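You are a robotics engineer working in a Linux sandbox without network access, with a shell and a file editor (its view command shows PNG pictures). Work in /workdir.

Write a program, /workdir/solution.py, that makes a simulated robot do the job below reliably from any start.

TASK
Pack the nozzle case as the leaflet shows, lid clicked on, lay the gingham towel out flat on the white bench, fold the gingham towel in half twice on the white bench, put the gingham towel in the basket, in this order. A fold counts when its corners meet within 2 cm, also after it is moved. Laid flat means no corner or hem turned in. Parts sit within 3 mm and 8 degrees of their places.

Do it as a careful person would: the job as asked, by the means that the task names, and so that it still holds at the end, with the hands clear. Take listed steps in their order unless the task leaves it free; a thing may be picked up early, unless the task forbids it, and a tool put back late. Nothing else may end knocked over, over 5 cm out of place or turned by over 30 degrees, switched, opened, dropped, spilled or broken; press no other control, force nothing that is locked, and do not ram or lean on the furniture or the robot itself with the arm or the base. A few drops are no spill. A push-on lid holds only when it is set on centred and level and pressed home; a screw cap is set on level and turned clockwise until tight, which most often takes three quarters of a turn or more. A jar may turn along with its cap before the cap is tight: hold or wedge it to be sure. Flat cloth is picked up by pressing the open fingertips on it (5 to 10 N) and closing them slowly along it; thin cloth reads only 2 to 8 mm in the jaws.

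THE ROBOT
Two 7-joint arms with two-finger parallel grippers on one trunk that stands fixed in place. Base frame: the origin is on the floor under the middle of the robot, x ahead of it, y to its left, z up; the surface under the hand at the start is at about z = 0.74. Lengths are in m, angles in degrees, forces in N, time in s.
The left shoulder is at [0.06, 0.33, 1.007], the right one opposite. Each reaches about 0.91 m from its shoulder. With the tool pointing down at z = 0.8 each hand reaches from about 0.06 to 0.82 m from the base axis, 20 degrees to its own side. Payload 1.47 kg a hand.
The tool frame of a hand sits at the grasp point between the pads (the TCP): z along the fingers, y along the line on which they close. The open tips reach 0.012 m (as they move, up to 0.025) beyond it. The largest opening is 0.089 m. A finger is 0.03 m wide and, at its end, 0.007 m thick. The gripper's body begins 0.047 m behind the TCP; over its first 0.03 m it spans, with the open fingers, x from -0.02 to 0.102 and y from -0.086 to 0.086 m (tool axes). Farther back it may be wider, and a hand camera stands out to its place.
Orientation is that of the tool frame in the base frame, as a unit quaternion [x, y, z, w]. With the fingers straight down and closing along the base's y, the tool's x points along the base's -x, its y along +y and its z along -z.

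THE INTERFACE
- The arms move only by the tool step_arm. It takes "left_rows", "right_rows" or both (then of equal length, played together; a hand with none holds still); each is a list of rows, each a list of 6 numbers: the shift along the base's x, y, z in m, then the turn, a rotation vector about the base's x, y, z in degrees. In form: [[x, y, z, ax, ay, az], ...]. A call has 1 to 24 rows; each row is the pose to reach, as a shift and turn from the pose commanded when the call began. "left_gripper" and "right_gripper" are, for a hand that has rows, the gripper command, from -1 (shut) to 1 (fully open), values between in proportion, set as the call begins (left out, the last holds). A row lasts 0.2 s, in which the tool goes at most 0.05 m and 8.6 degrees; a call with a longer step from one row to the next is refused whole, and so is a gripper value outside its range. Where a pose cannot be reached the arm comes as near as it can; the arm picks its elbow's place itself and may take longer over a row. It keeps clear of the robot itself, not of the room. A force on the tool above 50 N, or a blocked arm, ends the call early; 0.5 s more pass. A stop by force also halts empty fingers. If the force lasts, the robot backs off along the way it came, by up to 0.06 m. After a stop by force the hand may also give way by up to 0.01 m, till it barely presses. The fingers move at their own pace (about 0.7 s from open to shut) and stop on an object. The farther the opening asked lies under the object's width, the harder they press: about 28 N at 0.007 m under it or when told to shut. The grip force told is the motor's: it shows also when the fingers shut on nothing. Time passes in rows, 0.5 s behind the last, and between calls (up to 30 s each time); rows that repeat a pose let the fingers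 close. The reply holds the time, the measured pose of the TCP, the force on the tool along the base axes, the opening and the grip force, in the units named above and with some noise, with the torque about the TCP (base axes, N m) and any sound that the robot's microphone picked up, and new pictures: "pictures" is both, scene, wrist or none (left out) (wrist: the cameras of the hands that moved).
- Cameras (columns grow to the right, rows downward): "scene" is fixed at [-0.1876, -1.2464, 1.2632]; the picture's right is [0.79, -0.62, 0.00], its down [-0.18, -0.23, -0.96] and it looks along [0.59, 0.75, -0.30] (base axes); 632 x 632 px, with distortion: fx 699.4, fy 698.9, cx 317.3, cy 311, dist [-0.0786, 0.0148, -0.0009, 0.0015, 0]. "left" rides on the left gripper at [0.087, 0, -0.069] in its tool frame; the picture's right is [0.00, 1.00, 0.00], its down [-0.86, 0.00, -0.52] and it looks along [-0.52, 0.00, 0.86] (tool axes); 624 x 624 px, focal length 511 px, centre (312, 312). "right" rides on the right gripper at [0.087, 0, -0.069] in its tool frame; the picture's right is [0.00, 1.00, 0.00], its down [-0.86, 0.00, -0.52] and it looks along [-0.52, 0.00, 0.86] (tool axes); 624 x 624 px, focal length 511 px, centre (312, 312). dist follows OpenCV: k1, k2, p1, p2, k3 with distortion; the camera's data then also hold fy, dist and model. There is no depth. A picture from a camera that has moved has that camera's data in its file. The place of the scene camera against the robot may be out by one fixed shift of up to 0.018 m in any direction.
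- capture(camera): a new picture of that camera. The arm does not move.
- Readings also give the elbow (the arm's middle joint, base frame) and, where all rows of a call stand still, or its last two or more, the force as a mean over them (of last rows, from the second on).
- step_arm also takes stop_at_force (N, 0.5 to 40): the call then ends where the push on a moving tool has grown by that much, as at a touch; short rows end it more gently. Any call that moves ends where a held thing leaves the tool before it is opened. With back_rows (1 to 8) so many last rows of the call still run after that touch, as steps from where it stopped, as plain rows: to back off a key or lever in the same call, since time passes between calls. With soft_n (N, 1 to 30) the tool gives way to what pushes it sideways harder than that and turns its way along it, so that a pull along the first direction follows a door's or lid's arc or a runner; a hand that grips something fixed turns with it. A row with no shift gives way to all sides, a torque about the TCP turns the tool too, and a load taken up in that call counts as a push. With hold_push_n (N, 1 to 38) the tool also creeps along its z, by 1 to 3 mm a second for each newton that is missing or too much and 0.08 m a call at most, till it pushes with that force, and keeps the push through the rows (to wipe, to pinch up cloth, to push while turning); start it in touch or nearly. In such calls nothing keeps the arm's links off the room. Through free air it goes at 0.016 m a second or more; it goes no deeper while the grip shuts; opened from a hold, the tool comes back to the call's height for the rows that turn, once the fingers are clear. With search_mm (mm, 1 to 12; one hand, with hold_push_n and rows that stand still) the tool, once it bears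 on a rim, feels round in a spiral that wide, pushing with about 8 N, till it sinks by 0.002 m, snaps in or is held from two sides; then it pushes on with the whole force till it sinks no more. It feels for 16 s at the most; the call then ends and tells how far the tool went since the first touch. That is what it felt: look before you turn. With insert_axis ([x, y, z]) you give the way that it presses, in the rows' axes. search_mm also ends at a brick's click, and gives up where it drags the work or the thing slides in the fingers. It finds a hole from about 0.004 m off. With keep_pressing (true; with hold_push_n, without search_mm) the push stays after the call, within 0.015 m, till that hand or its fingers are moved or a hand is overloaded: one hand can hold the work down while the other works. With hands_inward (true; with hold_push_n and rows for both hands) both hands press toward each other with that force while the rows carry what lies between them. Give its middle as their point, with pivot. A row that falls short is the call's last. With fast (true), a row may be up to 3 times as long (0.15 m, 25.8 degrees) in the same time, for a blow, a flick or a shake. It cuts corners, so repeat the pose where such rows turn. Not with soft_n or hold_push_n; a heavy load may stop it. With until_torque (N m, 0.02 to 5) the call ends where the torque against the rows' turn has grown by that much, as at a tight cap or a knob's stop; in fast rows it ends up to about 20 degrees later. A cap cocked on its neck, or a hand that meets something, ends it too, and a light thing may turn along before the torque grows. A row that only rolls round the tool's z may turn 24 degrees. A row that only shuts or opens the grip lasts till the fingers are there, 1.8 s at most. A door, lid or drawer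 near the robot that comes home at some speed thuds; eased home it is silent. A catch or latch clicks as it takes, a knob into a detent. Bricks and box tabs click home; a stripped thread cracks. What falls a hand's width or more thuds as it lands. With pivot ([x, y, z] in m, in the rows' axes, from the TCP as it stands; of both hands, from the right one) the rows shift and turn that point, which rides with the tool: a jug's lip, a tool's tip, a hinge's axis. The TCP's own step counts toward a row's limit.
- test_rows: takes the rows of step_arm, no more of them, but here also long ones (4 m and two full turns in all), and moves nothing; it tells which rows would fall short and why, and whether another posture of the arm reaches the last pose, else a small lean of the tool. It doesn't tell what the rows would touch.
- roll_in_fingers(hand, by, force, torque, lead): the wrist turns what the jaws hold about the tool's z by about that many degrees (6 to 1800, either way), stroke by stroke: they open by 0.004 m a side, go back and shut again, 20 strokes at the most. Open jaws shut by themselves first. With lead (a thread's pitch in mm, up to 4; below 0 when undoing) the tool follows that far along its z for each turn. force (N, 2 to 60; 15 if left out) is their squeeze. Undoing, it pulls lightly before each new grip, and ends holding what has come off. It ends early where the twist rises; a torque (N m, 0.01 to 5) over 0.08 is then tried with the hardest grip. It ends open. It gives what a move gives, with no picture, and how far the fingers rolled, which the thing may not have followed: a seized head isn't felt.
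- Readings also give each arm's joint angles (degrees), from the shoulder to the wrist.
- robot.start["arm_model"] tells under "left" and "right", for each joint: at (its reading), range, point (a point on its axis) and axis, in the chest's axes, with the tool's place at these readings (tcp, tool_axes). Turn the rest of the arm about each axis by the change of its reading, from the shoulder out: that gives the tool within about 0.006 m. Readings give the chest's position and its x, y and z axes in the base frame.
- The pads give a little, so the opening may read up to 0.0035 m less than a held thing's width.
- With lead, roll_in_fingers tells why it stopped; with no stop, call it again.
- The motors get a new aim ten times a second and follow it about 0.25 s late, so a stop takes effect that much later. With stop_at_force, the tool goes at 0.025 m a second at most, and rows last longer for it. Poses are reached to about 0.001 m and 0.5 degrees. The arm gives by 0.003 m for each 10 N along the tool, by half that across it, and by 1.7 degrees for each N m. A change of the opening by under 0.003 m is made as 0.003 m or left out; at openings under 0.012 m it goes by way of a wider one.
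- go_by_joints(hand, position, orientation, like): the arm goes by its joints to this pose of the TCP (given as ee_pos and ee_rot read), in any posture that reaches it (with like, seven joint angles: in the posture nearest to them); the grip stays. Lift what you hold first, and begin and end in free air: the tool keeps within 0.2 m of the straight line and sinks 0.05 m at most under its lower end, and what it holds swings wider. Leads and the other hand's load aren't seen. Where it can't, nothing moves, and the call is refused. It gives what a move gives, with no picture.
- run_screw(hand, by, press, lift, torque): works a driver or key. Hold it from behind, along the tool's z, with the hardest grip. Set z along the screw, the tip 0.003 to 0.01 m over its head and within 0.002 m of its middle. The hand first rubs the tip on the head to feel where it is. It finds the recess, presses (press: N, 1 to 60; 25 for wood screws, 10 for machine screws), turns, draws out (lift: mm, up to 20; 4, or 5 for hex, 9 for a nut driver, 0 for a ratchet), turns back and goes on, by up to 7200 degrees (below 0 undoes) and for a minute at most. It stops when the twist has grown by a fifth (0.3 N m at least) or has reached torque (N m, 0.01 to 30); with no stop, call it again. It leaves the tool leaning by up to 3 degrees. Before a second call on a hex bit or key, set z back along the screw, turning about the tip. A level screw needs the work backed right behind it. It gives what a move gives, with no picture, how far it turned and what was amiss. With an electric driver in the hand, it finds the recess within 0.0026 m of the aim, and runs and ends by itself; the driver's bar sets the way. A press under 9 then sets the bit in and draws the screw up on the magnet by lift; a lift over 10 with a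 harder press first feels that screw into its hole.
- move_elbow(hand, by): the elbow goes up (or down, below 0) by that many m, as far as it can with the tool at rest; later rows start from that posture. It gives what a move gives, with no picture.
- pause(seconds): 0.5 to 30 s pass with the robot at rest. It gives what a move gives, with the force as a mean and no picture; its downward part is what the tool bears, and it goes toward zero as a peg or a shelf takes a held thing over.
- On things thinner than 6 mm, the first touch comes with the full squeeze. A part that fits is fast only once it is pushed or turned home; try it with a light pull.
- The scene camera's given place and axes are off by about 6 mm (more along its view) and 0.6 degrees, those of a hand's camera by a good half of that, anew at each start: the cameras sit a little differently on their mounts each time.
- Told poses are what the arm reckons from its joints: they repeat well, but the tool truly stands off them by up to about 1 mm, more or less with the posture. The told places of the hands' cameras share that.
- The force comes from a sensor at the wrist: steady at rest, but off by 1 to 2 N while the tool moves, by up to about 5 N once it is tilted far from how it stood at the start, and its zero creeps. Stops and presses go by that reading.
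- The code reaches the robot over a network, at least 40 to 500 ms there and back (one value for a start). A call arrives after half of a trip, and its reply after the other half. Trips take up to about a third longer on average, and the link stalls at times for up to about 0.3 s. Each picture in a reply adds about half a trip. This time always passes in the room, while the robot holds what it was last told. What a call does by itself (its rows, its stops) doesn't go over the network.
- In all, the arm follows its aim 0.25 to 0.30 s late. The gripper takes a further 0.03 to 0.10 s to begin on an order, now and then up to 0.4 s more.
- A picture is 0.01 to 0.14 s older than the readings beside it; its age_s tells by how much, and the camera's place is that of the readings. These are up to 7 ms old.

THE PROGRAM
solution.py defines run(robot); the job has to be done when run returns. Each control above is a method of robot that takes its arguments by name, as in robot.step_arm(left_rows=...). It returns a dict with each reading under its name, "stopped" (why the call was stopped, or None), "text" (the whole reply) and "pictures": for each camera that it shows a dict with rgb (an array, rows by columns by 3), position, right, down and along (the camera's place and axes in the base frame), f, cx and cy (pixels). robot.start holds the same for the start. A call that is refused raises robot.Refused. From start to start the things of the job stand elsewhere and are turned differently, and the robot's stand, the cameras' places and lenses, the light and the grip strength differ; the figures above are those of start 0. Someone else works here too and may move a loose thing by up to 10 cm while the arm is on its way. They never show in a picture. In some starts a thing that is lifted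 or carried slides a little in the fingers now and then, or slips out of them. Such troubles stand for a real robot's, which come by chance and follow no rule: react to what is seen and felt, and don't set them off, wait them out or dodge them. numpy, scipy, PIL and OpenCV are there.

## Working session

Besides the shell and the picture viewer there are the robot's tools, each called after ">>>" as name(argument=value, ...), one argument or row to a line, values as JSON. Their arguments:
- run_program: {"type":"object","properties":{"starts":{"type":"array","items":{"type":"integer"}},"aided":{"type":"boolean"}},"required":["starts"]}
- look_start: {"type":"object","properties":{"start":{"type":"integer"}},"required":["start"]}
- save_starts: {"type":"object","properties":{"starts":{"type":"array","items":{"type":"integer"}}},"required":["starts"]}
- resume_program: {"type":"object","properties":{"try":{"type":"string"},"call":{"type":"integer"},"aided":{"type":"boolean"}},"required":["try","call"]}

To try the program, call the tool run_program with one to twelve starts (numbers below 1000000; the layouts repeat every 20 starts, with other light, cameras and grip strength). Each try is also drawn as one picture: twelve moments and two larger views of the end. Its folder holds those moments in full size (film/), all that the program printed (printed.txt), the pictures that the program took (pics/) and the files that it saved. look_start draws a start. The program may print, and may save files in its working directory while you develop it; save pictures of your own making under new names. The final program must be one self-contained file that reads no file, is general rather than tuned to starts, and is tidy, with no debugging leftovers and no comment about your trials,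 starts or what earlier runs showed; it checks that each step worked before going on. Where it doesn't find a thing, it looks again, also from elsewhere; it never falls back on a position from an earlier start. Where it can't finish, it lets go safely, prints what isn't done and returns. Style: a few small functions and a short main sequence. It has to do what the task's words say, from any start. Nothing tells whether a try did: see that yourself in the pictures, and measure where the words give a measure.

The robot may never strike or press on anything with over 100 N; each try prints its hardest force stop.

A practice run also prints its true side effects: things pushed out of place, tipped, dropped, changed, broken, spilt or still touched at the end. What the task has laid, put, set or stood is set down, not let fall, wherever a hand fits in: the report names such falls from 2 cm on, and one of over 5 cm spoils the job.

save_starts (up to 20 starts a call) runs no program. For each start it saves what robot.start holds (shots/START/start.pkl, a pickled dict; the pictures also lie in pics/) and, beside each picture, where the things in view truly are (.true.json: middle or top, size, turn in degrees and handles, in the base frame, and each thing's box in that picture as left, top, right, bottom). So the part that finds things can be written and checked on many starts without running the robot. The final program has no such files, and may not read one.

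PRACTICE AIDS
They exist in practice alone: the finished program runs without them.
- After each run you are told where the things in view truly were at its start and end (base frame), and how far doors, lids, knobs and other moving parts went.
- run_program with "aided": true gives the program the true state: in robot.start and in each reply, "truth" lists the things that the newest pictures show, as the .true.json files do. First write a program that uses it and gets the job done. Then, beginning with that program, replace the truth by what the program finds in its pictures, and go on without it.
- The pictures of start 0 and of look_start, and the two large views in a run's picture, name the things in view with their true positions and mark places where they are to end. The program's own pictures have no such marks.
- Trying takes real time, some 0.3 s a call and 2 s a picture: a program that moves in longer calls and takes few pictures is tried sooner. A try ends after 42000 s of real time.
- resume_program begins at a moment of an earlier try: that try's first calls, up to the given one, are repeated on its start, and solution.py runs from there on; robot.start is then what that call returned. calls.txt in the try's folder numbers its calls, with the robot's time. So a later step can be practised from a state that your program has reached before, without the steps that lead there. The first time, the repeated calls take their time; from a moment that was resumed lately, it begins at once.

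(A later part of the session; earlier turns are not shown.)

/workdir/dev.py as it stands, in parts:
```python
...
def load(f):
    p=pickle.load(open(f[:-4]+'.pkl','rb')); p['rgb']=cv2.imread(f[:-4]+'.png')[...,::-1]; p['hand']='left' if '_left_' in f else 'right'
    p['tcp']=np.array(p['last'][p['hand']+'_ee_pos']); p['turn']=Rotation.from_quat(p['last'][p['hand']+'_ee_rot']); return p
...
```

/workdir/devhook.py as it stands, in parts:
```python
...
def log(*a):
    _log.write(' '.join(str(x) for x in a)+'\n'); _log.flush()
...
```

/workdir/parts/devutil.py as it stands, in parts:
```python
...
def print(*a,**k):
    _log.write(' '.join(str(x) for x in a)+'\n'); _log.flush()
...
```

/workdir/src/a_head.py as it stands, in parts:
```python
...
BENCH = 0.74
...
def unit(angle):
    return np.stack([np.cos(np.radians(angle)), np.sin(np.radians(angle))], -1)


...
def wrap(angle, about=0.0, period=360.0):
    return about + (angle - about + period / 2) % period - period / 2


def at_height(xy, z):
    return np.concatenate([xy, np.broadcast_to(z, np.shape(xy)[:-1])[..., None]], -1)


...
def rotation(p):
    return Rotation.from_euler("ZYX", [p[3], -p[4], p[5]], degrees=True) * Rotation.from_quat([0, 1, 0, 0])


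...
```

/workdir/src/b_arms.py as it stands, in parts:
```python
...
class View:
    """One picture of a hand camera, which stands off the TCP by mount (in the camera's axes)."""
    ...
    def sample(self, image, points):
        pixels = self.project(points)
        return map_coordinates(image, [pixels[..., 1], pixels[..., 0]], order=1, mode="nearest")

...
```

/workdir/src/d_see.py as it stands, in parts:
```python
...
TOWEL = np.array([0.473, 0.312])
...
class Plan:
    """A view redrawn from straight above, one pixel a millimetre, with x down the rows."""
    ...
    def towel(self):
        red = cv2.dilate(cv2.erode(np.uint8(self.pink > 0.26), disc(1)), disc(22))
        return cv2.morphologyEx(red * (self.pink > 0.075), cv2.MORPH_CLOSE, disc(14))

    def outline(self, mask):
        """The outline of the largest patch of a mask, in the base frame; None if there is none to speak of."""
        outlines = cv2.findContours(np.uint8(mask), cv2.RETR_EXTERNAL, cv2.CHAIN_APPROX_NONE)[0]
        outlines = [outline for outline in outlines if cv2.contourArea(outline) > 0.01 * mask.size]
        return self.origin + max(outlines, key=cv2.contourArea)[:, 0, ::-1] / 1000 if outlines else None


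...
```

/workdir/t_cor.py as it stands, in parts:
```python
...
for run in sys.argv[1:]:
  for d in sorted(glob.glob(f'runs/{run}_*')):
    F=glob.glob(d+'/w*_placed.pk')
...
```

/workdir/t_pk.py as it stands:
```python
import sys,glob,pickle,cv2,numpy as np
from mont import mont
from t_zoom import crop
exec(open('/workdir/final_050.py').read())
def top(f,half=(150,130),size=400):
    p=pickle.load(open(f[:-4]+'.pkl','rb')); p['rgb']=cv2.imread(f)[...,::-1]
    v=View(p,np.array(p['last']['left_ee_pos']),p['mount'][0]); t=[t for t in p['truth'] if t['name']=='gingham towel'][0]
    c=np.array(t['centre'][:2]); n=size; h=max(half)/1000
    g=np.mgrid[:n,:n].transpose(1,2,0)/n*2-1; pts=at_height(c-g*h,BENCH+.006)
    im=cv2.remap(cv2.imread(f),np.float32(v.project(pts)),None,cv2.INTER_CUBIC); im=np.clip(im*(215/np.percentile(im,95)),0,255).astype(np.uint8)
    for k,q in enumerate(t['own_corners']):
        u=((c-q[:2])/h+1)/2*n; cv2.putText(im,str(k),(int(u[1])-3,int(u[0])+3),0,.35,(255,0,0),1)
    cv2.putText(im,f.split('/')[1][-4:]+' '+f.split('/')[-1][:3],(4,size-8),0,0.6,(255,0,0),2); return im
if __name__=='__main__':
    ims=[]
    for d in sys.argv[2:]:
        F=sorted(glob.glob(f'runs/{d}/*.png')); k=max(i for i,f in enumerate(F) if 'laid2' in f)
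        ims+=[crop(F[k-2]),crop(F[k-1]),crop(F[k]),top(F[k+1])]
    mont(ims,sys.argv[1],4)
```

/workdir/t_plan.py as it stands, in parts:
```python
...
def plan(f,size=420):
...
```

```bash
cd /workdir && cat t_w2.py t_pat.py sum4.py t_seq.py; cat m_f3.py f3var.py q3.py; ls runs/090_start1601 runs/090_start1601/* | head -80
```

```text
import cv2,glob,numpy as np,pickle,sys,re
exec(''.join(open(f'/workdir/src/{n}.py').read() for n in ('a_head','b_arms','d_see')))
ims=[]
for d in sorted(glob.glob(f'runs/{sys.argv[1]}_*')):
    F=glob.glob(d+'/w*_placed.png')
    if not F: continue
    f=sorted(F)[-1]; q=pickle.load(open(f[:-4]+'.pk','rb')); q['rgb']=cv2.imread(f)[...,::-1]
    v=View(q,q['tcp'][:3],q['mount'][0]); tip=q['tcp'][:3]+rotation(q['tcp']).apply([0,0,.0245])
    L=[l for l in open(d+'/log.txt') if l.startswith('TELL laid')][-1].split(); y=np.array(L[4:8],float); m=y[:2].mean()-y[2:].mean()
    fl=sorted(glob.glob(d+'/[0-9]*_scene_laid.pkl'))[-1]; T=[t for t in pickle.load(open(fl,'rb'))['truth'] if t['name']=='gingham towel'][0]; C=np.array(T['own_corners'])
    c=tip[:2]+[0,.07]; plan=Plan(v,c,(70,110),BENCH+.006); o=plan.outline(plan.towel())
    turn=q['tcp'][3]-180
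    left=o[np.argmax(o@unit(turn+60))]; right=o[np.argmax(o@unit(turn-45))]
    print(d[-4:],'m %.1f'%m,'c1-c2 %.0f'%(y[1]-y[2]),'W %.1f'%((left-right)@unit(turn+90)*1000),'Wtrue %.1f'%((left-C[2,:2])@unit(turn+90)*1000),'tip-right %.1f'%((tip[:2]-right)@unit(turn+90)*1000),'tip-true %.1f'%((tip[:2]-C[2:,:2].mean(0))@unit(turn+90)*1000),'top %.1f'%((left-tip[:2])@unit(turn+90)*1000))
    im=cv2.cvtColor(np.uint8(np.clip(plan.pink*400,0,255)),cv2.COLOR_GRAY2BGR)
    for p in (left,right): cv2.circle(im,tuple(((p-plan.origin)*1000).astype(int)[::-1].tolist()),3,(0,0,255),1)
    ims.append(im[::-1,::-1])
ims+=[ims[0]*0]*(-len(ims)%5); cv2.imwrite('v/a.png',np.vstack([np.hstack(ims[i:i+5]) for i in range(0,len(ims),5)]))
import cv2,glob,numpy as np,pickle,sys,re
exec(''.join(open(f'/workdir/src/{n}.py').read() for n in ('a_head','b_arms','d_see')))
for d in sorted(glob.glob('runs/090_*'))[:6]+glob.glob('runs/090_*1614'):
    F=sorted(glob.glob(d+'/[0-9]*.pkl')); k=[i for i,f in enumerate(F) if f.endswith('pinched1.pkl')][0]; f=F[k-1]
    p=pickle.load(open(f,'rb')); p['rgb']=cv2.imread(f[:-4]+'.png')[...,::-1]; v=View(p,np.array(p['last']['left_ee_pos']),p['mount'][0])
    s=towel_shape(v); C=s.corners; T=np.array([t for t in p['truth'] if t['name']=='gingham towel'][0]['own_corners'])[:,:2]
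    u,w=np.meshgrid(np.linspace(0,1,313),np.linspace(0,1,474),indexing='ij')
    P=((1-u)*(1-w))[...,None]*C[0]+((1-u)*w)[...,None]*C[1]+(u*w)[...,None]*C[2]+(u*(1-w))[...,None]*C[3]
    g=v.sample(np.log(v.rgb[...,0]+10)-np.log(v.rgb[...,1]+10),at_height(P,BENCH+.002)); out=[]
    for prof,n in ((g[:,100:370].mean(1),312),(g[60:250].mean(0),473)):
        x=np.arange(len(prof)); per=np.arange(20,34,.05); pr=(prof-prof[10:-10].mean())*(x>10)*(x<n-10)
        A=np.exp(-2j*np.pi*(x[None]-n/2)/per[:,None])@pr; b=np.abs(A).argmax(); c=-np.angle(A[b])/2/np.pi*per[b]
        out.append('period %.2f n %.2f red at middle%+.1f'%(per[b],n/per[b],c))
    print(d[-4:],*out,np.linalg.norm(T-C,axis=1).max().round(3))
cv2.imwrite('v/a.png',np.uint8(np.clip(g*300,0,255)))
import sys,glob,re
# sum4.py RUN [starts]: one compact story per try
for d in sorted(glob.glob(f'runs/{sys.argv[1]}_*')):
    if len(sys.argv)>2 and d[-2:] not in sys.argv[2:]: continue
    out=[]
    for l in open(d+'/log.txt'):
        l=l.strip(); w=l.split()
        if l.startswith('STATE') and (w[1].startswith(('spread','start')) or w[1] in('flat',) or 'miss' in w[1]): out.append(w[1].replace('spread','')+':'+w[-1][1:4 if w[-1][0]=='0' else 3] if w[-1][0]=='0' else w[1].replace('spread','')+':1')
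        elif l.startswith('TELL'):
            if w[1]=='once': out.append('\n   once y%s x%s z%s'%(','.join(w[4:8]),','.join(w[9:13]),','.join(w[14:18])))
            elif w[1] in('laid','basket'): out.append('%s %s y%s x%s z%s'%(w[1].upper(),w[2],','.join(w[4:8]),','.join(w[9:13]),','.join(w[14:18])))
            elif w[1]=='shut': out.append('Y'+w[-2]+' X'+w[-1])
            elif w[1]=='crease': out.append('cr'+w[-2]+'/'+w[-1])
            elif w[1]=='end': out.append('end'+w[-1])
        elif l.startswith(('SETBACK','TIMEOUT')): out.append('!'+re.sub(r"Setback|[()']|SETBACK ",'',l)[:48])
        elif l.startswith('STEP') and w[1] in('put_down',): out.append('[pd]')
    print(d[-4:],*out)
import glob,pickle,sys,numpy as np
# t_seq.py RUN: top-minus-bottom offset (m) and outer-minus-inner along the packet's own axis at each scene picture after the flip
for d in sorted(glob.glob(f'runs/{sys.argv[1]}_*')):
    F=sorted(glob.glob(d+'/[0-9]*_scene_*.pkl')); K=[i for i,f in enumerate(F) if f.endswith('_laid.pkl')]
    if not K: continue
    out=[]
    for f in F[K[-1]:]:
        tag=f.split('_')[-1][:-4]; p=pickle.load(open(f,'rb')); T=[t for t in p['truth'] or [] if t['name']=='gingham towel']
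        if not T or tag in('pinched3','tip'): continue
        C=np.array(T[0]['own_corners'])*1000; y=C[:,1]
        if abs(y[0]-y[1])+abs(y[2]-y[3])>60: continue
        out.append('%s %.0f(%.0f,%.0f)o%.0f'%(tag[:4],y[:2].mean()-y[2:].mean(),y[1]-y[0],y[3]-y[2],p['last']['left_opening']*1000))
    print(d[-4:],*out)
import json
exec(open('/workdir/flipdev.py').read())
exec(open('/workdir/f3var.py').read())
def run(robot):
    Q=json.load(open('/workdir/queue.json')); v=Q.pop(0); json.dump(Q,open('/workdir/queue.json','w')); print(v)
    arms=Arms(robot); arms.yaw={'left':180,'right':180}
    if os.path.exists(f'/workdir/shots/{START}/start.pkl'):
        class R: start=pickle.load(open(f'/workdir/shots/{START}/start.pkl','rb'))
        arms.mount={h:(m[0],1) for h,m in Arms(R).mount.items()}
    bench=Bench(*v.get('bench',(.3,.05,.255)))
    arms.elbow_limit=bench.middle+bench.half+BASKET[0]-.06
    try: experiment(arms,bench,v)
    except (Setback,KeyError) as e: print('SETBACK',e)
def tips(arms,hand):
    p=arms.at(hand); return np.r_[p[:3]+rotation(p).apply([0,0,FINGER]),p[3:]]
BASE=[None]
def rel(arms,tag):
    C,top=truth(arms,tag)
    if BASE[0] is None: BASE[0]=C[2:].mean(0)*[1,1,0]+[0,0,740]
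    R=(C-BASE[0]).round().astype(int); print(tag,'y',*R[:,1],'x',*R[:,0],'z',*R[:,2],'t%.0f'%top)
def experiment(arms,bench,v):
    arms.yaw={'left':180,'right':360}
    g={h:tips(arms,h) for h in BOTH}; rel(arms,'placed'); print('tip',(g['left'][:3]*1000-BASE[0]).round())
    for hands in v.get('order',[BOTH]):
        gg={h:g[h] for h in hands}
        arms.hold(gg,width=v.get('w',.018)); rel(arms,'open'); snap(arms,'open',hands[0])
        arms.move({h:by_tips(h,p,.025) for h,p in gg.items()},step=v.get('step',.048)); rel(arms,'back')
        arms.move({h:pose(arms.at(h),arms.at(h)[2]+.06,p[3]) for h,p in gg.items()}); rel(arms,'up')
    snap(arms,'up'); snap(arms,'up','right')
import json,sys
Q=json.load(open('/workdir/queue.json'))
json.dump(Q+[eval('dict('+a+')') for a in sys.argv[1:]],open('/workdir/queue.json','w'))
runs/090_start1601/001_left_overview.pkl
runs/090_start1601/001_left_overview.png
runs/090_start1601/002_left_overview.pkl
runs/090_start1601/002_left_overview.png
runs/090_start1601/003_left_overview.pkl
runs/090_start1601/003_left_overview.png
runs/090_start1601/004_left_overview.pkl
runs/090_start1601/004_left_overview.png
runs/090_start1601/005_left_overview.pkl
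runs/090_start1601/005_left_overview.png
runs/090_start1601/006_left_overview.pkl
runs/090_start1601/006_left_overview.png
runs/090_start1601/007_left_overview.pkl
runs/090_start1601/007_left_overview.png
runs/090_start1601/008_scene_pinched1.pkl
runs/090_start1601/008_scene_pinched1.png
runs/090_start1601/009_scene_hang1.pkl
runs/090_start1601/009_scene_hang1.png
runs/090_start1601/010_scene_laid1.pkl
runs/090_start1601/010_scene_laid1.png
runs/090_start1601/011_left_overview.pkl
runs/090_start1601/011_left_overview.png
runs/090_start1601/012_scene_once.pkl
runs/090_start1601/012_scene_once.png
runs/090_start1601/013_scene_x.pkl
runs/090_start1601/013_scene_x.png
runs/090_start1601/014_scene_pinched2.pkl
runs/090_start1601/014_scene_pinched2.png
runs/090_start1601/015_scene_x.pkl
runs/090_start1601/015_scene_x.png
runs/090_start1601/016_scene_shut.pkl
runs/090_start1601/016_scene_shut.png
runs/090_start1601/017_scene_x.pkl
runs/090_start1601/017_scene_x.png
runs/090_start1601/018_scene_x.pkl
runs/090_start1601/018_scene_x.png
runs/090_start1601/019_scene_laid.pkl
runs/090_start1601/019_scene_laid.png
runs/090_start1601/020_left_overview.pkl
runs/090_start1601/020_left_overview.png
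runs/090_start1601/021_left_look_around.pkl
runs/090_start1601/021_left_look_around.png
runs/090_start1601/022_left_overview.pkl
runs/090_start1601/022_left_overview.png
runs/090_start1601/023_scene_pinched3.pkl
runs/090_start1601/023_scene_pinched3.png
runs/090_start1601/024_scene_tip.pkl
runs/090_start1601/024_scene_tip.png
runs/090_start1601/025_scene_crease.pkl
runs/090_start1601/025_scene_crease.png
runs/090_start1601/026_scene_handed.pkl
runs/090_start1601/026_scene_handed.png
runs/090_start1601/027_scene_pinched3.pkl
runs/090_start1601/027_scene_pinched3.png
runs/090_start1601/028_scene_hang3.pkl
runs/090_start1601/028_scene_hang3.png
runs/090_start1601/029_scene_hang3.pkl
runs/090_start1601/029_scene_hang3.png
runs/090_start1601/030_left_look_around.pkl
runs/090_start1601/030_left_look_around.png
runs/090_start1601/031_scene_basket.pkl
runs/090_start1601/031_scene_basket.png
runs/090_start1601/calls.txt
runs/090_start1601/film.png
runs/090_start1601/log.txt
runs/090_start1601/printed.txt
runs/090_start1601/solution.py
runs/090_start1601/w01_see.pk
runs/090_start1601/w01_see.png
runs/090_start1601/w02_see.pk
runs/090_start1601/w02_see.png
runs/090_start1601/w03_shut.pk
runs/090_start1601/w03_shut.png
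runs/090_start1601/w04_see.pk
runs/090_start1601/w04_see.png
runs/090_start1601/w05_see.pk
runs/090_start1601/w05_see.png
runs/090_start1601/w06_placed.pk
runs/090_start1601/w06_placed.png
runs/090_start1601/w07_placedX.pk
```

```bash
cd /workdir && cat t_st.py | head -40; python3 t_seq.py 090; python3 t_seq.py 087; python3 - <<'E'
import cv2,glob,numpy as np
ims=[]
for s in (1601,1600,1602,1607,1610,1619):
    F=sorted(glob.glob(f'runs/090_start{s}/w*_placed.png'))
    if F:
        im=cv2.imread(F[-1]); im=np.uint8(np.clip(im*(220/np.percentile(im,95)),0,255)); im=cv2.resize(im,(400,400),interpolation=cv2.INTER_AREA); cv2.putText(im,str(s),(5,20),0,.7,(255,0,0),2); ims.append(im)
ims+=[ims[0]*0]*(-len(ims)%3)
cv2.imwrite('v/a.png',np.vstack([np.hstack(ims[i:i+3]) for i in range(0,len(ims),3)]))
E
```

```text
import cv2,glob,numpy as np,sys,pickle
from t_pk import top
# t_st.py RUN wristtags scenetags [ntop]: strip of wrist pictures, scene crops and the last top views
def norm(im): return np.clip(im*(215/np.percentile(im,96)),0,255).astype(np.uint8)
def sc(f,h=80):
    p=pickle.load(open(f[:-4]+'.pkl','rb')); im=cv2.imread(f); t=[t for t in p['truth'] or [] if t['name']=='gingham towel']
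    if not t: return im
    q=(np.array(t[0]['centre'])+[0,0,.02]-p['position'])@np.array([p['right'],p['down'],p['along']]).T; c=p['f']*q[:2]/q[2]+[p['cx'],p['cy']]; s=300/2/h
    return norm(cv2.warpAffine(im,np.array([[s,0,150-s*c[0]],[0,s,150-s*c[1]]]),(300,300),flags=cv2.INTER_CUBIC))
if __name__=='__main__':
  ims=[]
  for run in sys.argv[1].split(','):
   for d in sorted(glob.glob(f'runs/{run}*')):
    tag=lambda f:f.split('_')[-1][:-4]; n=len(ims)
    ims+=[norm(cv2.imread(f)[130:520,117:507]) for f in sorted(glob.glob(d+'/w*.png')) if tag(f) in sys.argv[2].split(',')]
    ims+=[sc(f) for f in sorted(glob.glob(d+'/[0-9]*_scene_*.png')) if tag(f) in sys.argv[3].split(',')]
    k=int(sys.argv[4]) if len(sys.argv)>4 else 1
    for f in sorted(glob.glob(d+'/[0-9]*_left_*.png'))[::-1][:k][::-1]:
        try: ims.append(top(f))
        except Exception: ims.append(cv2.imread(f))
    ims[n:]=[cv2.resize(i,(220,220),interpolation=cv2.INTER_AREA) for i in ims[n:]]
    if len(ims)>n: cv2.putText(ims[n],d[-4:],(3,14),0,.5,(255,0,0),1)
  c=6; ims+=[ims[0]*0]*(-len(ims)%c)
  cv2.imwrite('v/a.png',np.vstack([np.hstack(ims[i:i+c]) for i in range(0,len(ims),c)]))
1600 laid -10(9,-2)o18 crea -11(6,-4)o12 hand -10(7,-4)o12 hang -12(9,-2)o7 hang -12(19,4)o8 bask -12(19,4)o89
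1601 laid 2(11,2)o18 crea 2(9,0)o4 hand 2(9,0)o4 hang 2(10,-1)o4 hang 0(7,-1)o4 bask 1(9,-1)o89
1602 laid -6(3,3)o18 crea -8(2,1)o3 hand -10(2,1)o3 hang -14(3,2)o3 hang -24(17,2)o4 bask -24(17,2)o88
1603 laid -8(7,0)o18 crea -8(6,-1)o3 hand -10(6,-1)o3 hang -12(7,0)o3 hang -17(7,-7)o3
1604 laid -2(20,8)o18 crea 0(14,6)o11 hand -0(14,7)o11 hang -1(15,7)o11 hang 4(21,10)o11 bask 4(22,10)o89
1606 laid 11(12,22)o18 crea 10(10,17)o4 hand 12(10,19)o4 hang 14(10,21)o4 hang 16(10,23)o3 bask 17(10,22)o89
1607 laid -1(10,2)o18 crea -5(6,0)o4 hand -6(7,0)o4 hang -5(9,1)o4 hang -12(7,0)o4 bask -10(8,0)o89
1610 laid 4(9,3)o18 crea -2(7,0)o4 hand -2(7,0)o4 hang -0(9,2)o4 hang -0(12,-1)o4 bask 4(17,0)o89
1613 laid -9(12,4)o18 crea -10(9,0)o10 hand -12(10,0)o10 hang -14(10,1)o8 hang -22(12,-7)o8 bask -20(12,-6)o89
1614 laid 12(14,31)o18 crea 12(11,25)o4 hand 12(13,27)o4 hang 12(13,32)o4 hang 16(14,33)o4 bask 16(14,33)o89
1615 laid -11(8,-2)o18 crea -10(6,-4)o4 hand -12(7,-3)o3 hang -12(8,-1)o3 hang -16(9,-7)o3 bask -16(9,-6)o89
1619 laid 2(12,3)o18 crea 2(9,0)o4 hand 2(10,1)o4 hang 2(12,3)o4 hang 0(13,1)o4 bask 2(13,0)o89
1502 laid -10(13,3)o18 crea -13(12,2)o5 hand -12(14,4)o5 hang -14(16,5)o5 hang -7(22,8)o5
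1504 laid 6(10,1)o18 crea 4(8,0)o4 hand 4(8,0)o4 hang 4(8,-1)o4 hang 2(8,-1)o4 bask 7(16,0)o89
1506 laid -8(15,4)o18 crea -6(7,0)o4 crea -3(2,-2)o5
1510 laid -14(8,2)o18 crea -14(6,1)o3 hand -16(7,2)o3 hang -16(8,2)o3 hang -24(13,2)o4 bask -24(14,2)o89
1511 laid -10(7,0)o18 crea -10(4,-1)o4
1512 laid -0(8,-1)o18 crea -2(5,-1)o4 hand -2(6,-2)o4 hang -2(7,-2)o4 hang -2(6,-5)o4 bask 1(12,-4)o88
1514 laid 6(13,22)o18 crea 3(10,14)o4 hand 4(11,18)o4 hang 10(12,21)o4 hang 18(14,27)o4 bask 16(14,28)o88
1516 laid 2(12,5)o18 crea -2(8,1)o4 hand -2(9,2)o4 hang -1(10,2)o4 hang 1(9,1)o4 bask 3(13,1)o89
1517 laid -4(9,2)o18 crea -5(6,2)o4
1518 laid -2(3,-4)o18 crea -3(2,-4)o10 hand -6(4,-4)o3 hang -6(5,-3)o3 hang 0(7,-3)o4 bask -1(7,-3)o89
```

View /workdir/v/a.png

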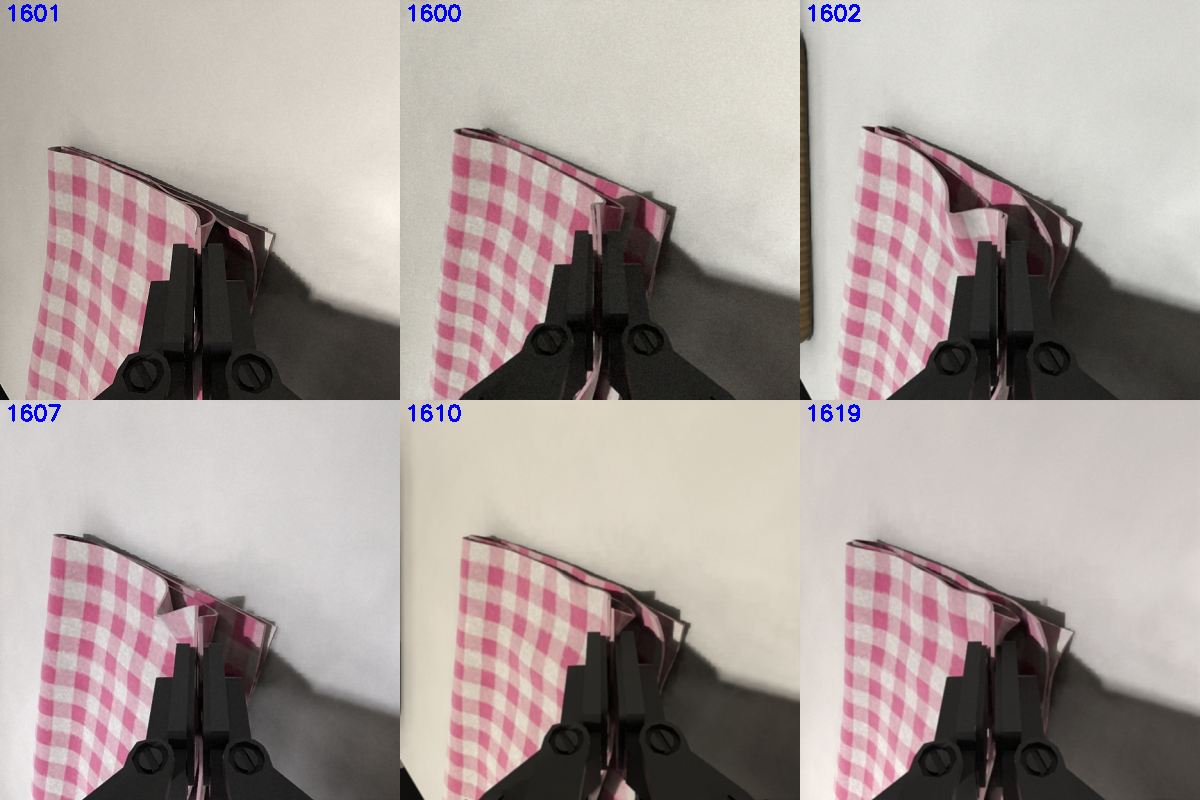

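```bash
cd /workdir && cat > t_ph.py <<'E'
import cv2,glob,numpy as np,pickle,sys,re
exec(''.join(open(f'/workdir/src/{n}.py').read() for n in ('a_head','b_arms','d_see')))
PER=TOWEL[0]/20
def crease_phase(v,tip,turn,z=BENCH+.009):
    c=tip[:2]+.07*unit(turn+90); plan=Plan(v,c,(70,110),z); o=plan.outline(plan.towel())
    ax=unit(turn+np.array([0,90])); loc=(o-tip[:2])@ax.T
    left=loc[(loc[:,1]>.06)&(loc[:,0]>-.05)&(loc[:,0]<.005)]
    line=np.polyfit(*left.T,1)
    a,d=np.meshgrid(np.arange(-.05,.005,.001),np.arange(-.005,.06,.0005),indexing='ij')
    pts=tip[:2]+np.stack([a,np.polyval(line,a)-d],-1)@ax
    g=v.sample(np.log(v.rgb[...,0]+10)-np.log(v.rgb[...,1]+10),at_height(pts,z))
    prof=g.mean(0); d=d[0]; k=d>.002; per=np.arange(.018,.03,.0001)
    best=min(((np.linalg.lstsq(A:=np.c_[np.cos(2*np.pi*d[k]/p),np.sin(2*np.pi*d[k]/p),np.ones(k.sum())],prof[k],rcond=None),p) for p in per),key=lambda r:r[0][1][0])
    (co,si,_),p=best[0][0],best[1]; ph=np.arctan2(si,co)/2/np.pi
    return ph%1*PER*1000,p*1000,np.polyval(line,0)*1000,np.hypot(co,si),g,prof
ims=[]; R=[]
for run in sys.argv[1].split(','):
  for d in sorted(glob.glob(f'runs/{run}_*')):
    F=glob.glob(d+'/w*_placed.png')
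    if not F: continue
    f=sorted(F)[-1]; q=pickle.load(open(f[:-4]+'.pk','rb')); q['rgb']=cv2.imread(f)[...,::-1]
    v=View(q,q['tcp'][:3],q['mount'][0]); tip=q['tcp'][:3]+rotation(q['tcp']).apply([0,0,.0245])
    L=[l for l in open(d+'/log.txt') if l.startswith('TELL laid')]
    if not L: continue
    L=L[-1].split(); y=np.array(L[4:8],float); m=y[:2].mean()-y[2:].mean()
    ph,p,e,amp,g,prof=crease_phase(v,tip,q['tcp'][3]-180)
    R.append((m,d[-4:],y[1]-y[2],ph,p,e,amp,g))
for m,n,c,ph,p,e,amp,g in sorted(R,key=lambda r:r[0]):
    print(n,'m %5.1f c1-c2 %3.0f phase %.1f per %.1f tip-crease %.1f amp %.2f'%(m,c,ph,p,e,amp))
    im=cv2.cvtColor(np.uint8(np.clip(g*300,0,255)),cv2.COLOR_GRAY2BGR); im=cv2.resize(im,(195,110)); cv2.putText(im,'%s %.0f'%(n,m),(60,14),0,.45,(0,255,0),1); ims.append(im)
ims+=[ims[0]*0]*(-len(ims)%5); cv2.imwrite('v/a.png',np.vstack([np.hstack(ims[i:i+5]) for i in range(0,len(ims),5)]))
E
python3 t_ph.py 087,090
```

```text
1510 m -14.0 c1-c2  -9 phase 19.9 per 29.9 tip-crease 152.2 amp 0.08
1615 m -11.0 c1-c2  -8 phase 17.9 per 29.9 tip-crease 147.4 amp 0.09
1511 m -10.5 c1-c2  -7 phase 19.3 per 19.9 tip-crease 163.1 amp 0.08
1502 m -10.0 c1-c2  -2 phase 17.7 per 29.9 tip-crease 159.8 amp 0.07
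1600 m  -9.5 c1-c2  -6 phase 16.7 per 29.9 tip-crease 148.8 amp 0.08
1506 m  -8.5 c1-c2   1 phase 16.3 per 29.9 tip-crease 159.7 amp 0.06
1603 m  -8.5 c1-c2  -5 phase 18.2 per 29.9 tip-crease 144.2 amp 0.09
1613 m  -8.0 c1-c2   0 phase 16.2 per 29.9 tip-crease 146.2 amp 0.08
1602 m  -6.0 c1-c2  -4 phase 18.2 per 29.9 tip-crease 145.0 amp 0.11
1517 m  -3.5 c1-c2   2 phase 12.3 per 21.9 tip-crease 164.6 amp 0.11
1518 m  -2.5 c1-c2  -3 phase 16.1 per 29.9 tip-crease 164.4 amp 0.07
1604 m  -2.0 c1-c2  12 phase 9.2 per 29.9 tip-crease 145.1 amp 0.08
1607 m  -2.0 c1-c2   4 phase 16.6 per 20.4 tip-crease 154.8 amp 0.07
1512 m  -0.5 c1-c2   3 phase 9.0 per 29.9 tip-crease 144.8 amp 0.14
1516 m   1.5 c1-c2  10 phase 11.1 per 29.9 tip-crease 156.9 amp 0.07
1601 m   2.5 c1-c2   9 phase 7.2 per 29.9 tip-crease 149.7 amp 0.11
1619 m   2.5 c1-c2  10 phase 8.0 per 20.8 tip-crease 154.4 amp 0.07
1610 m   4.0 c1-c2  10 phase 9.6 per 29.9 tip-crease 149.3 amp 0.11
1504 m   5.5 c1-c2  11 phase 9.1 per 29.9 tip-crease 163.6 amp 0.07
1514 m   5.5 c1-c2  23 phase 18.9 per 29.9 tip-crease 161.1 amp 0.10
1606 m  11.0 c1-c2  28 phase 20.1 per 29.9 tip-crease 148.8 amp 0.14
1614 m  11.5 c1-c2  34 phase 17.5 per 29.0 tip-crease 133.8 amp 0.13
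```

View /workdir/v/a.png

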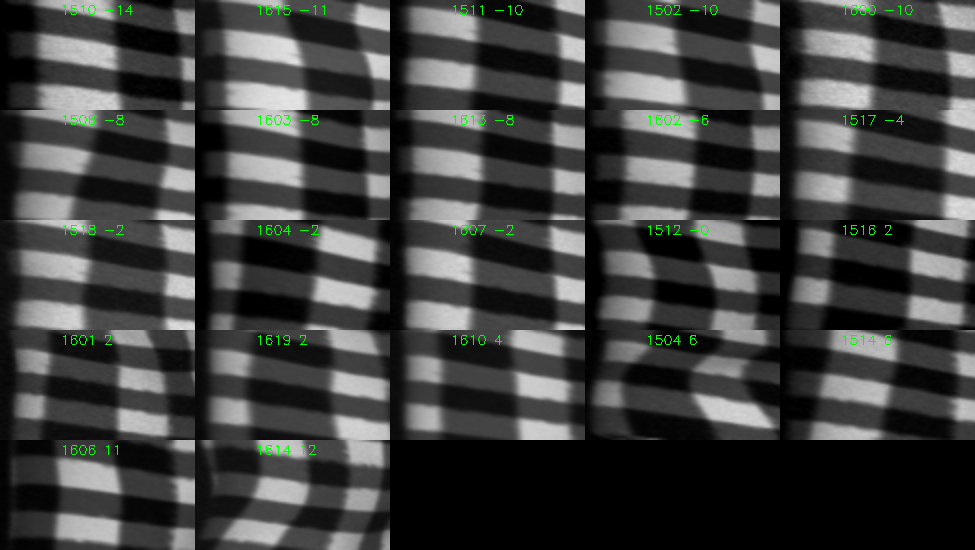

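```bash
cd /workdir && cat > t_ph.py <<'E'
import cv2,glob,numpy as np,pickle,sys,re
exec(''.join(open(f'/workdir/src/{n}.py').read() for n in ('a_head','b_arms','d_see')))
def crease_phase(v,tip,turn,band,z=BENCH+.025):
    c=tip[:2]+.07*unit(turn+90); plan=Plan(v,c,(70,110),z); o=plan.outline(plan.towel())
    ax=unit(turn+np.array([0,90])); loc=(o-tip[:2])@ax.T
    left=loc[(loc[:,1]>.05)&(loc[:,0]>band[0])&(loc[:,0]<band[1])]
    line=np.polyfit(*left.T,1)
    a,d=np.meshgrid(np.arange(*band,.001),np.arange(-.005,.06,.0005),indexing='ij')
    pts=tip[:2]+np.stack([a,np.polyval(line,a)-d],-1)@ax
    g=v.sample(np.log(v.rgb[...,0]+10)-np.log(v.rgb[...,1]+10),at_height(pts,z))
    prof=g.mean(0); d=d[0]; k=(d>.002)&(d<.05); per=np.arange(.025,.055,.0002)
    best=min(((np.linalg.lstsq(A:=np.c_[np.cos(2*np.pi*d[k]/p),np.sin(2*np.pi*d[k]/p),np.ones(k.sum())],prof[k],rcond=None),p) for p in per),key=lambda r:r[0][1][0])
    (co,si,_),p=best[0][0],best[1]; ph=np.arctan2(si,co)/2/np.pi
    return ((ph+.25)%1-.25)*24,p*1000,np.polyval(line,0)*1000,np.hypot(co,si),g,prof
ims=[]; R=[]
def load(f):
    q=pickle.load(open(f[:-4]+'.pk','rb')); q['rgb']=cv2.imread(f)[...,::-1]
    return View(q,q['tcp'][:3],q['mount'][0]),q['tcp'][:3]+rotation(q['tcp']).apply([0,0,.0245]),wrap(q['tcp'][3],0,180)
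for run in sys.argv[1].split(','):
  for d in sorted(glob.glob(f'runs/{run}_*')):
    F=glob.glob(d+'/w*_placed.png')
    if not F: continue
    L=[l for l in open(d+'/log.txt') if l.startswith('TELL laid')]
    if not L: continue
    L=L[-1].split(); y=np.array(L[4:8],float); m=y[:2].mean()-y[2:].mean()
    Y=crease_phase(*load(sorted(F)[-1]),(-.02,.01))
    FX=glob.glob(d+'/w*_placedX.png'); X=crease_phase(*load(sorted(FX)[-1]),(.0,.03)) if FX else Y
    R.append((m,d[-4:],y[1]-y[2],Y,X,L))
for m,n,c,Y,X,L in sorted(R,key=lambda r:r[0]):
    print(n,'m %5.1f c1-c2 %3.0f'%(m,c),'Y ph %.1f per %.1f tip-crease %.1f amp %.2f'%Y[:4],'X ph %.1f per %.1f tc %.1f amp %.2f'%X[:4],*L[8:13],L[18])
    im=cv2.cvtColor(np.uint8(np.clip(np.vstack([Y[4],X[4]])*300,0,255)),cv2.COLOR_GRAY2BGR); im=cv2.resize(im,(195,110)); cv2.putText(im,'%s %.0f'%(n,m),(60,14),0,.45,(0,255,0),1); ims.append(im)
G=[r for r in R if int(r[1])%20 not in(6,14)]
for k in (0,2):
    y=np.array([r[k] for r in G]); x=np.array([r[3][0] for r in G]); f=np.polyfit(x,y,1); print(f,(y-np.polyval(f,x)).std(),y.std())
ims+=[ims[0]*0]*(-len(ims)%5); cv2.imwrite('v/a.png',np.vstack([np.hstack(ims[i:i+5]) for i in range(0,len(ims),5)]))
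E
python3 t_ph.py 087,090
```

```text
Traceback (most recent call last):
  File "/workdir/t_ph.py", line 27, in <module>
    FX=glob.glob(d+'/w*_placedX.png'); X=crease_phase(*load(sorted(FX)[-1]),(.0,.03)) if FX else Y
                                         ~~~~~~~~~~~~^^^^^^^^^^^^^^^^^^^^^^^^^^^^^^^^
  File "/workdir/t_ph.py", line 7, in crease_phase
    line=np.polyfit(*left.T,1)
TypeError: expected non-empty vector for x
```

```bash
cd /workdir && python3 - <<'E'
import cv2,glob,numpy as np
ims=[]
for s in (1601,1600,1602,1607,1610,1619):
    F=sorted(glob.glob(f'runs/090_start{s}/w*_placedX.png'))
    if F:
        im=cv2.imread(F[-1]); im=np.uint8(np.clip(im*(220/np.percentile(im,95)),0,255)); im=cv2.resize(im,(300,300),interpolation=cv2.INTER_AREA); cv2.putText(im,str(s),(5,20),0,.7,(255,0,0),2); ims.append(im)
ims+=[ims[0]*0]*(-len(ims)%3)
cv2.imwrite('v/b.png',np.vstack([np.hstack(ims[i:i+3]) for i in range(0,len(ims),3)]))
E
sed -i "s/X=crease_phase(\*load(sorted(FX)\[-1\]),(.0,.03)) if FX else Y/X=Y/" t_ph.py; python3 t_ph.py 087,090 | cut -c1-72,110-
```

```text
1510 m -14.0 c1-c2  -9 Y ph 10.6 per 40.4 tip-crease 115.8 amp 0.22 X ph -1 1 2 t21
1615 m -11.0 c1-c2  -8 Y ph 9.4 per 40.4 tip-crease 112.0 amp 0.22 X ph  0 5 t21
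1511 m -10.5 c1-c2  -7 Y ph 7.5 per 37.4 tip-crease 124.9 amp 0.17 X ph 1 1 4 t23
1502 m -10.0 c1-c2  -2 Y ph 7.4 per 41.6 tip-crease 119.6 amp 0.20 X ph  0 2 t25
1600 m  -9.5 c1-c2  -6 Y ph 7.0 per 42.6 tip-crease 113.6 amp 0.21 X ph  0 3 t23
1506 m  -8.5 c1-c2   1 Y ph 6.4 per 39.2 tip-crease 119.6 amp 0.17 X ph  -1 6 t38
1603 m  -8.5 c1-c2  -5 Y ph 9.7 per 38.2 tip-crease 109.9 amp 0.19 X ph 1 0 3 t20
1613 m  -8.0 c1-c2   0 Y ph 7.5 per 38.6 tip-crease 110.3 amp 0.18 X ph  -2 2 t24
1602 m  -6.0 c1-c2  -4 Y ph 11.3 per 34.6 tip-crease 111.0 amp 0.17 X ph -1 0 3 t23
1517 m  -3.5 c1-c2   2 Y ph 4.7 per 40.4 tip-crease 122.9 amp 0.15 X ph  1 2 t24
1518 m  -2.5 c1-c2  -3 Y ph 6.2 per 42.2 tip-crease 126.0 amp 0.19 X ph  0 1 t23
1604 m  -2.0 c1-c2  12 Y ph -1.7 per 40.0 tip-crease 111.1 amp 0.19 X ph2 4 0 6 t35
1607 m  -2.0 c1-c2   4 Y ph 5.5 per 43.4 tip-crease 119.3 amp 0.21 X ph  -2 0 t26
1512 m  -0.5 c1-c2   3 Y ph 7.5 per 27.6 tip-crease 108.8 amp 0.16 X ph  2 0 t22
1516 m   1.5 c1-c2  10 Y ph -0.4 per 40.4 tip-crease 119.9 amp 0.18 X ph 4 0 0 t24
1601 m   2.5 c1-c2   9 Y ph 0.5 per 33.2 tip-crease 111.5 amp 0.16 X ph -1 1 t25
1619 m   2.5 c1-c2  10 Y ph 1.8 per 39.0 tip-crease 116.6 amp 0.15 X ph  -2 3 t21
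1610 m   4.0 c1-c2  10 Y ph 2.7 per 34.2 tip-crease 115.5 amp 0.17 X ph  -2 2 t22
1504 m   5.5 c1-c2  11 Y ph -2.5 per 41.2 tip-crease 125.2 amp 0.17 X ph -2 1 2 t22
1514 m   5.5 c1-c2  23 Y ph 11.0 per 35.8 tip-crease 123.8 amp 0.17 X ph6 -14 6 t34
1606 m  11.0 c1-c2  28 Y ph 15.4 per 33.0 tip-crease 115.3 amp 0.21 X ph 2 -4 4 t20
1614 m  11.5 c1-c2  34 Y ph 15.6 per 25.0 tip-crease 102.9 amp 0.13 X ph 0 -5 9 t29
[-1.11860205  1.8768497 ] 3.3815799021041233 5.722761571129799
[-1.57228379  9.76037781] 2.986117652953009 7.1433729972456135
```

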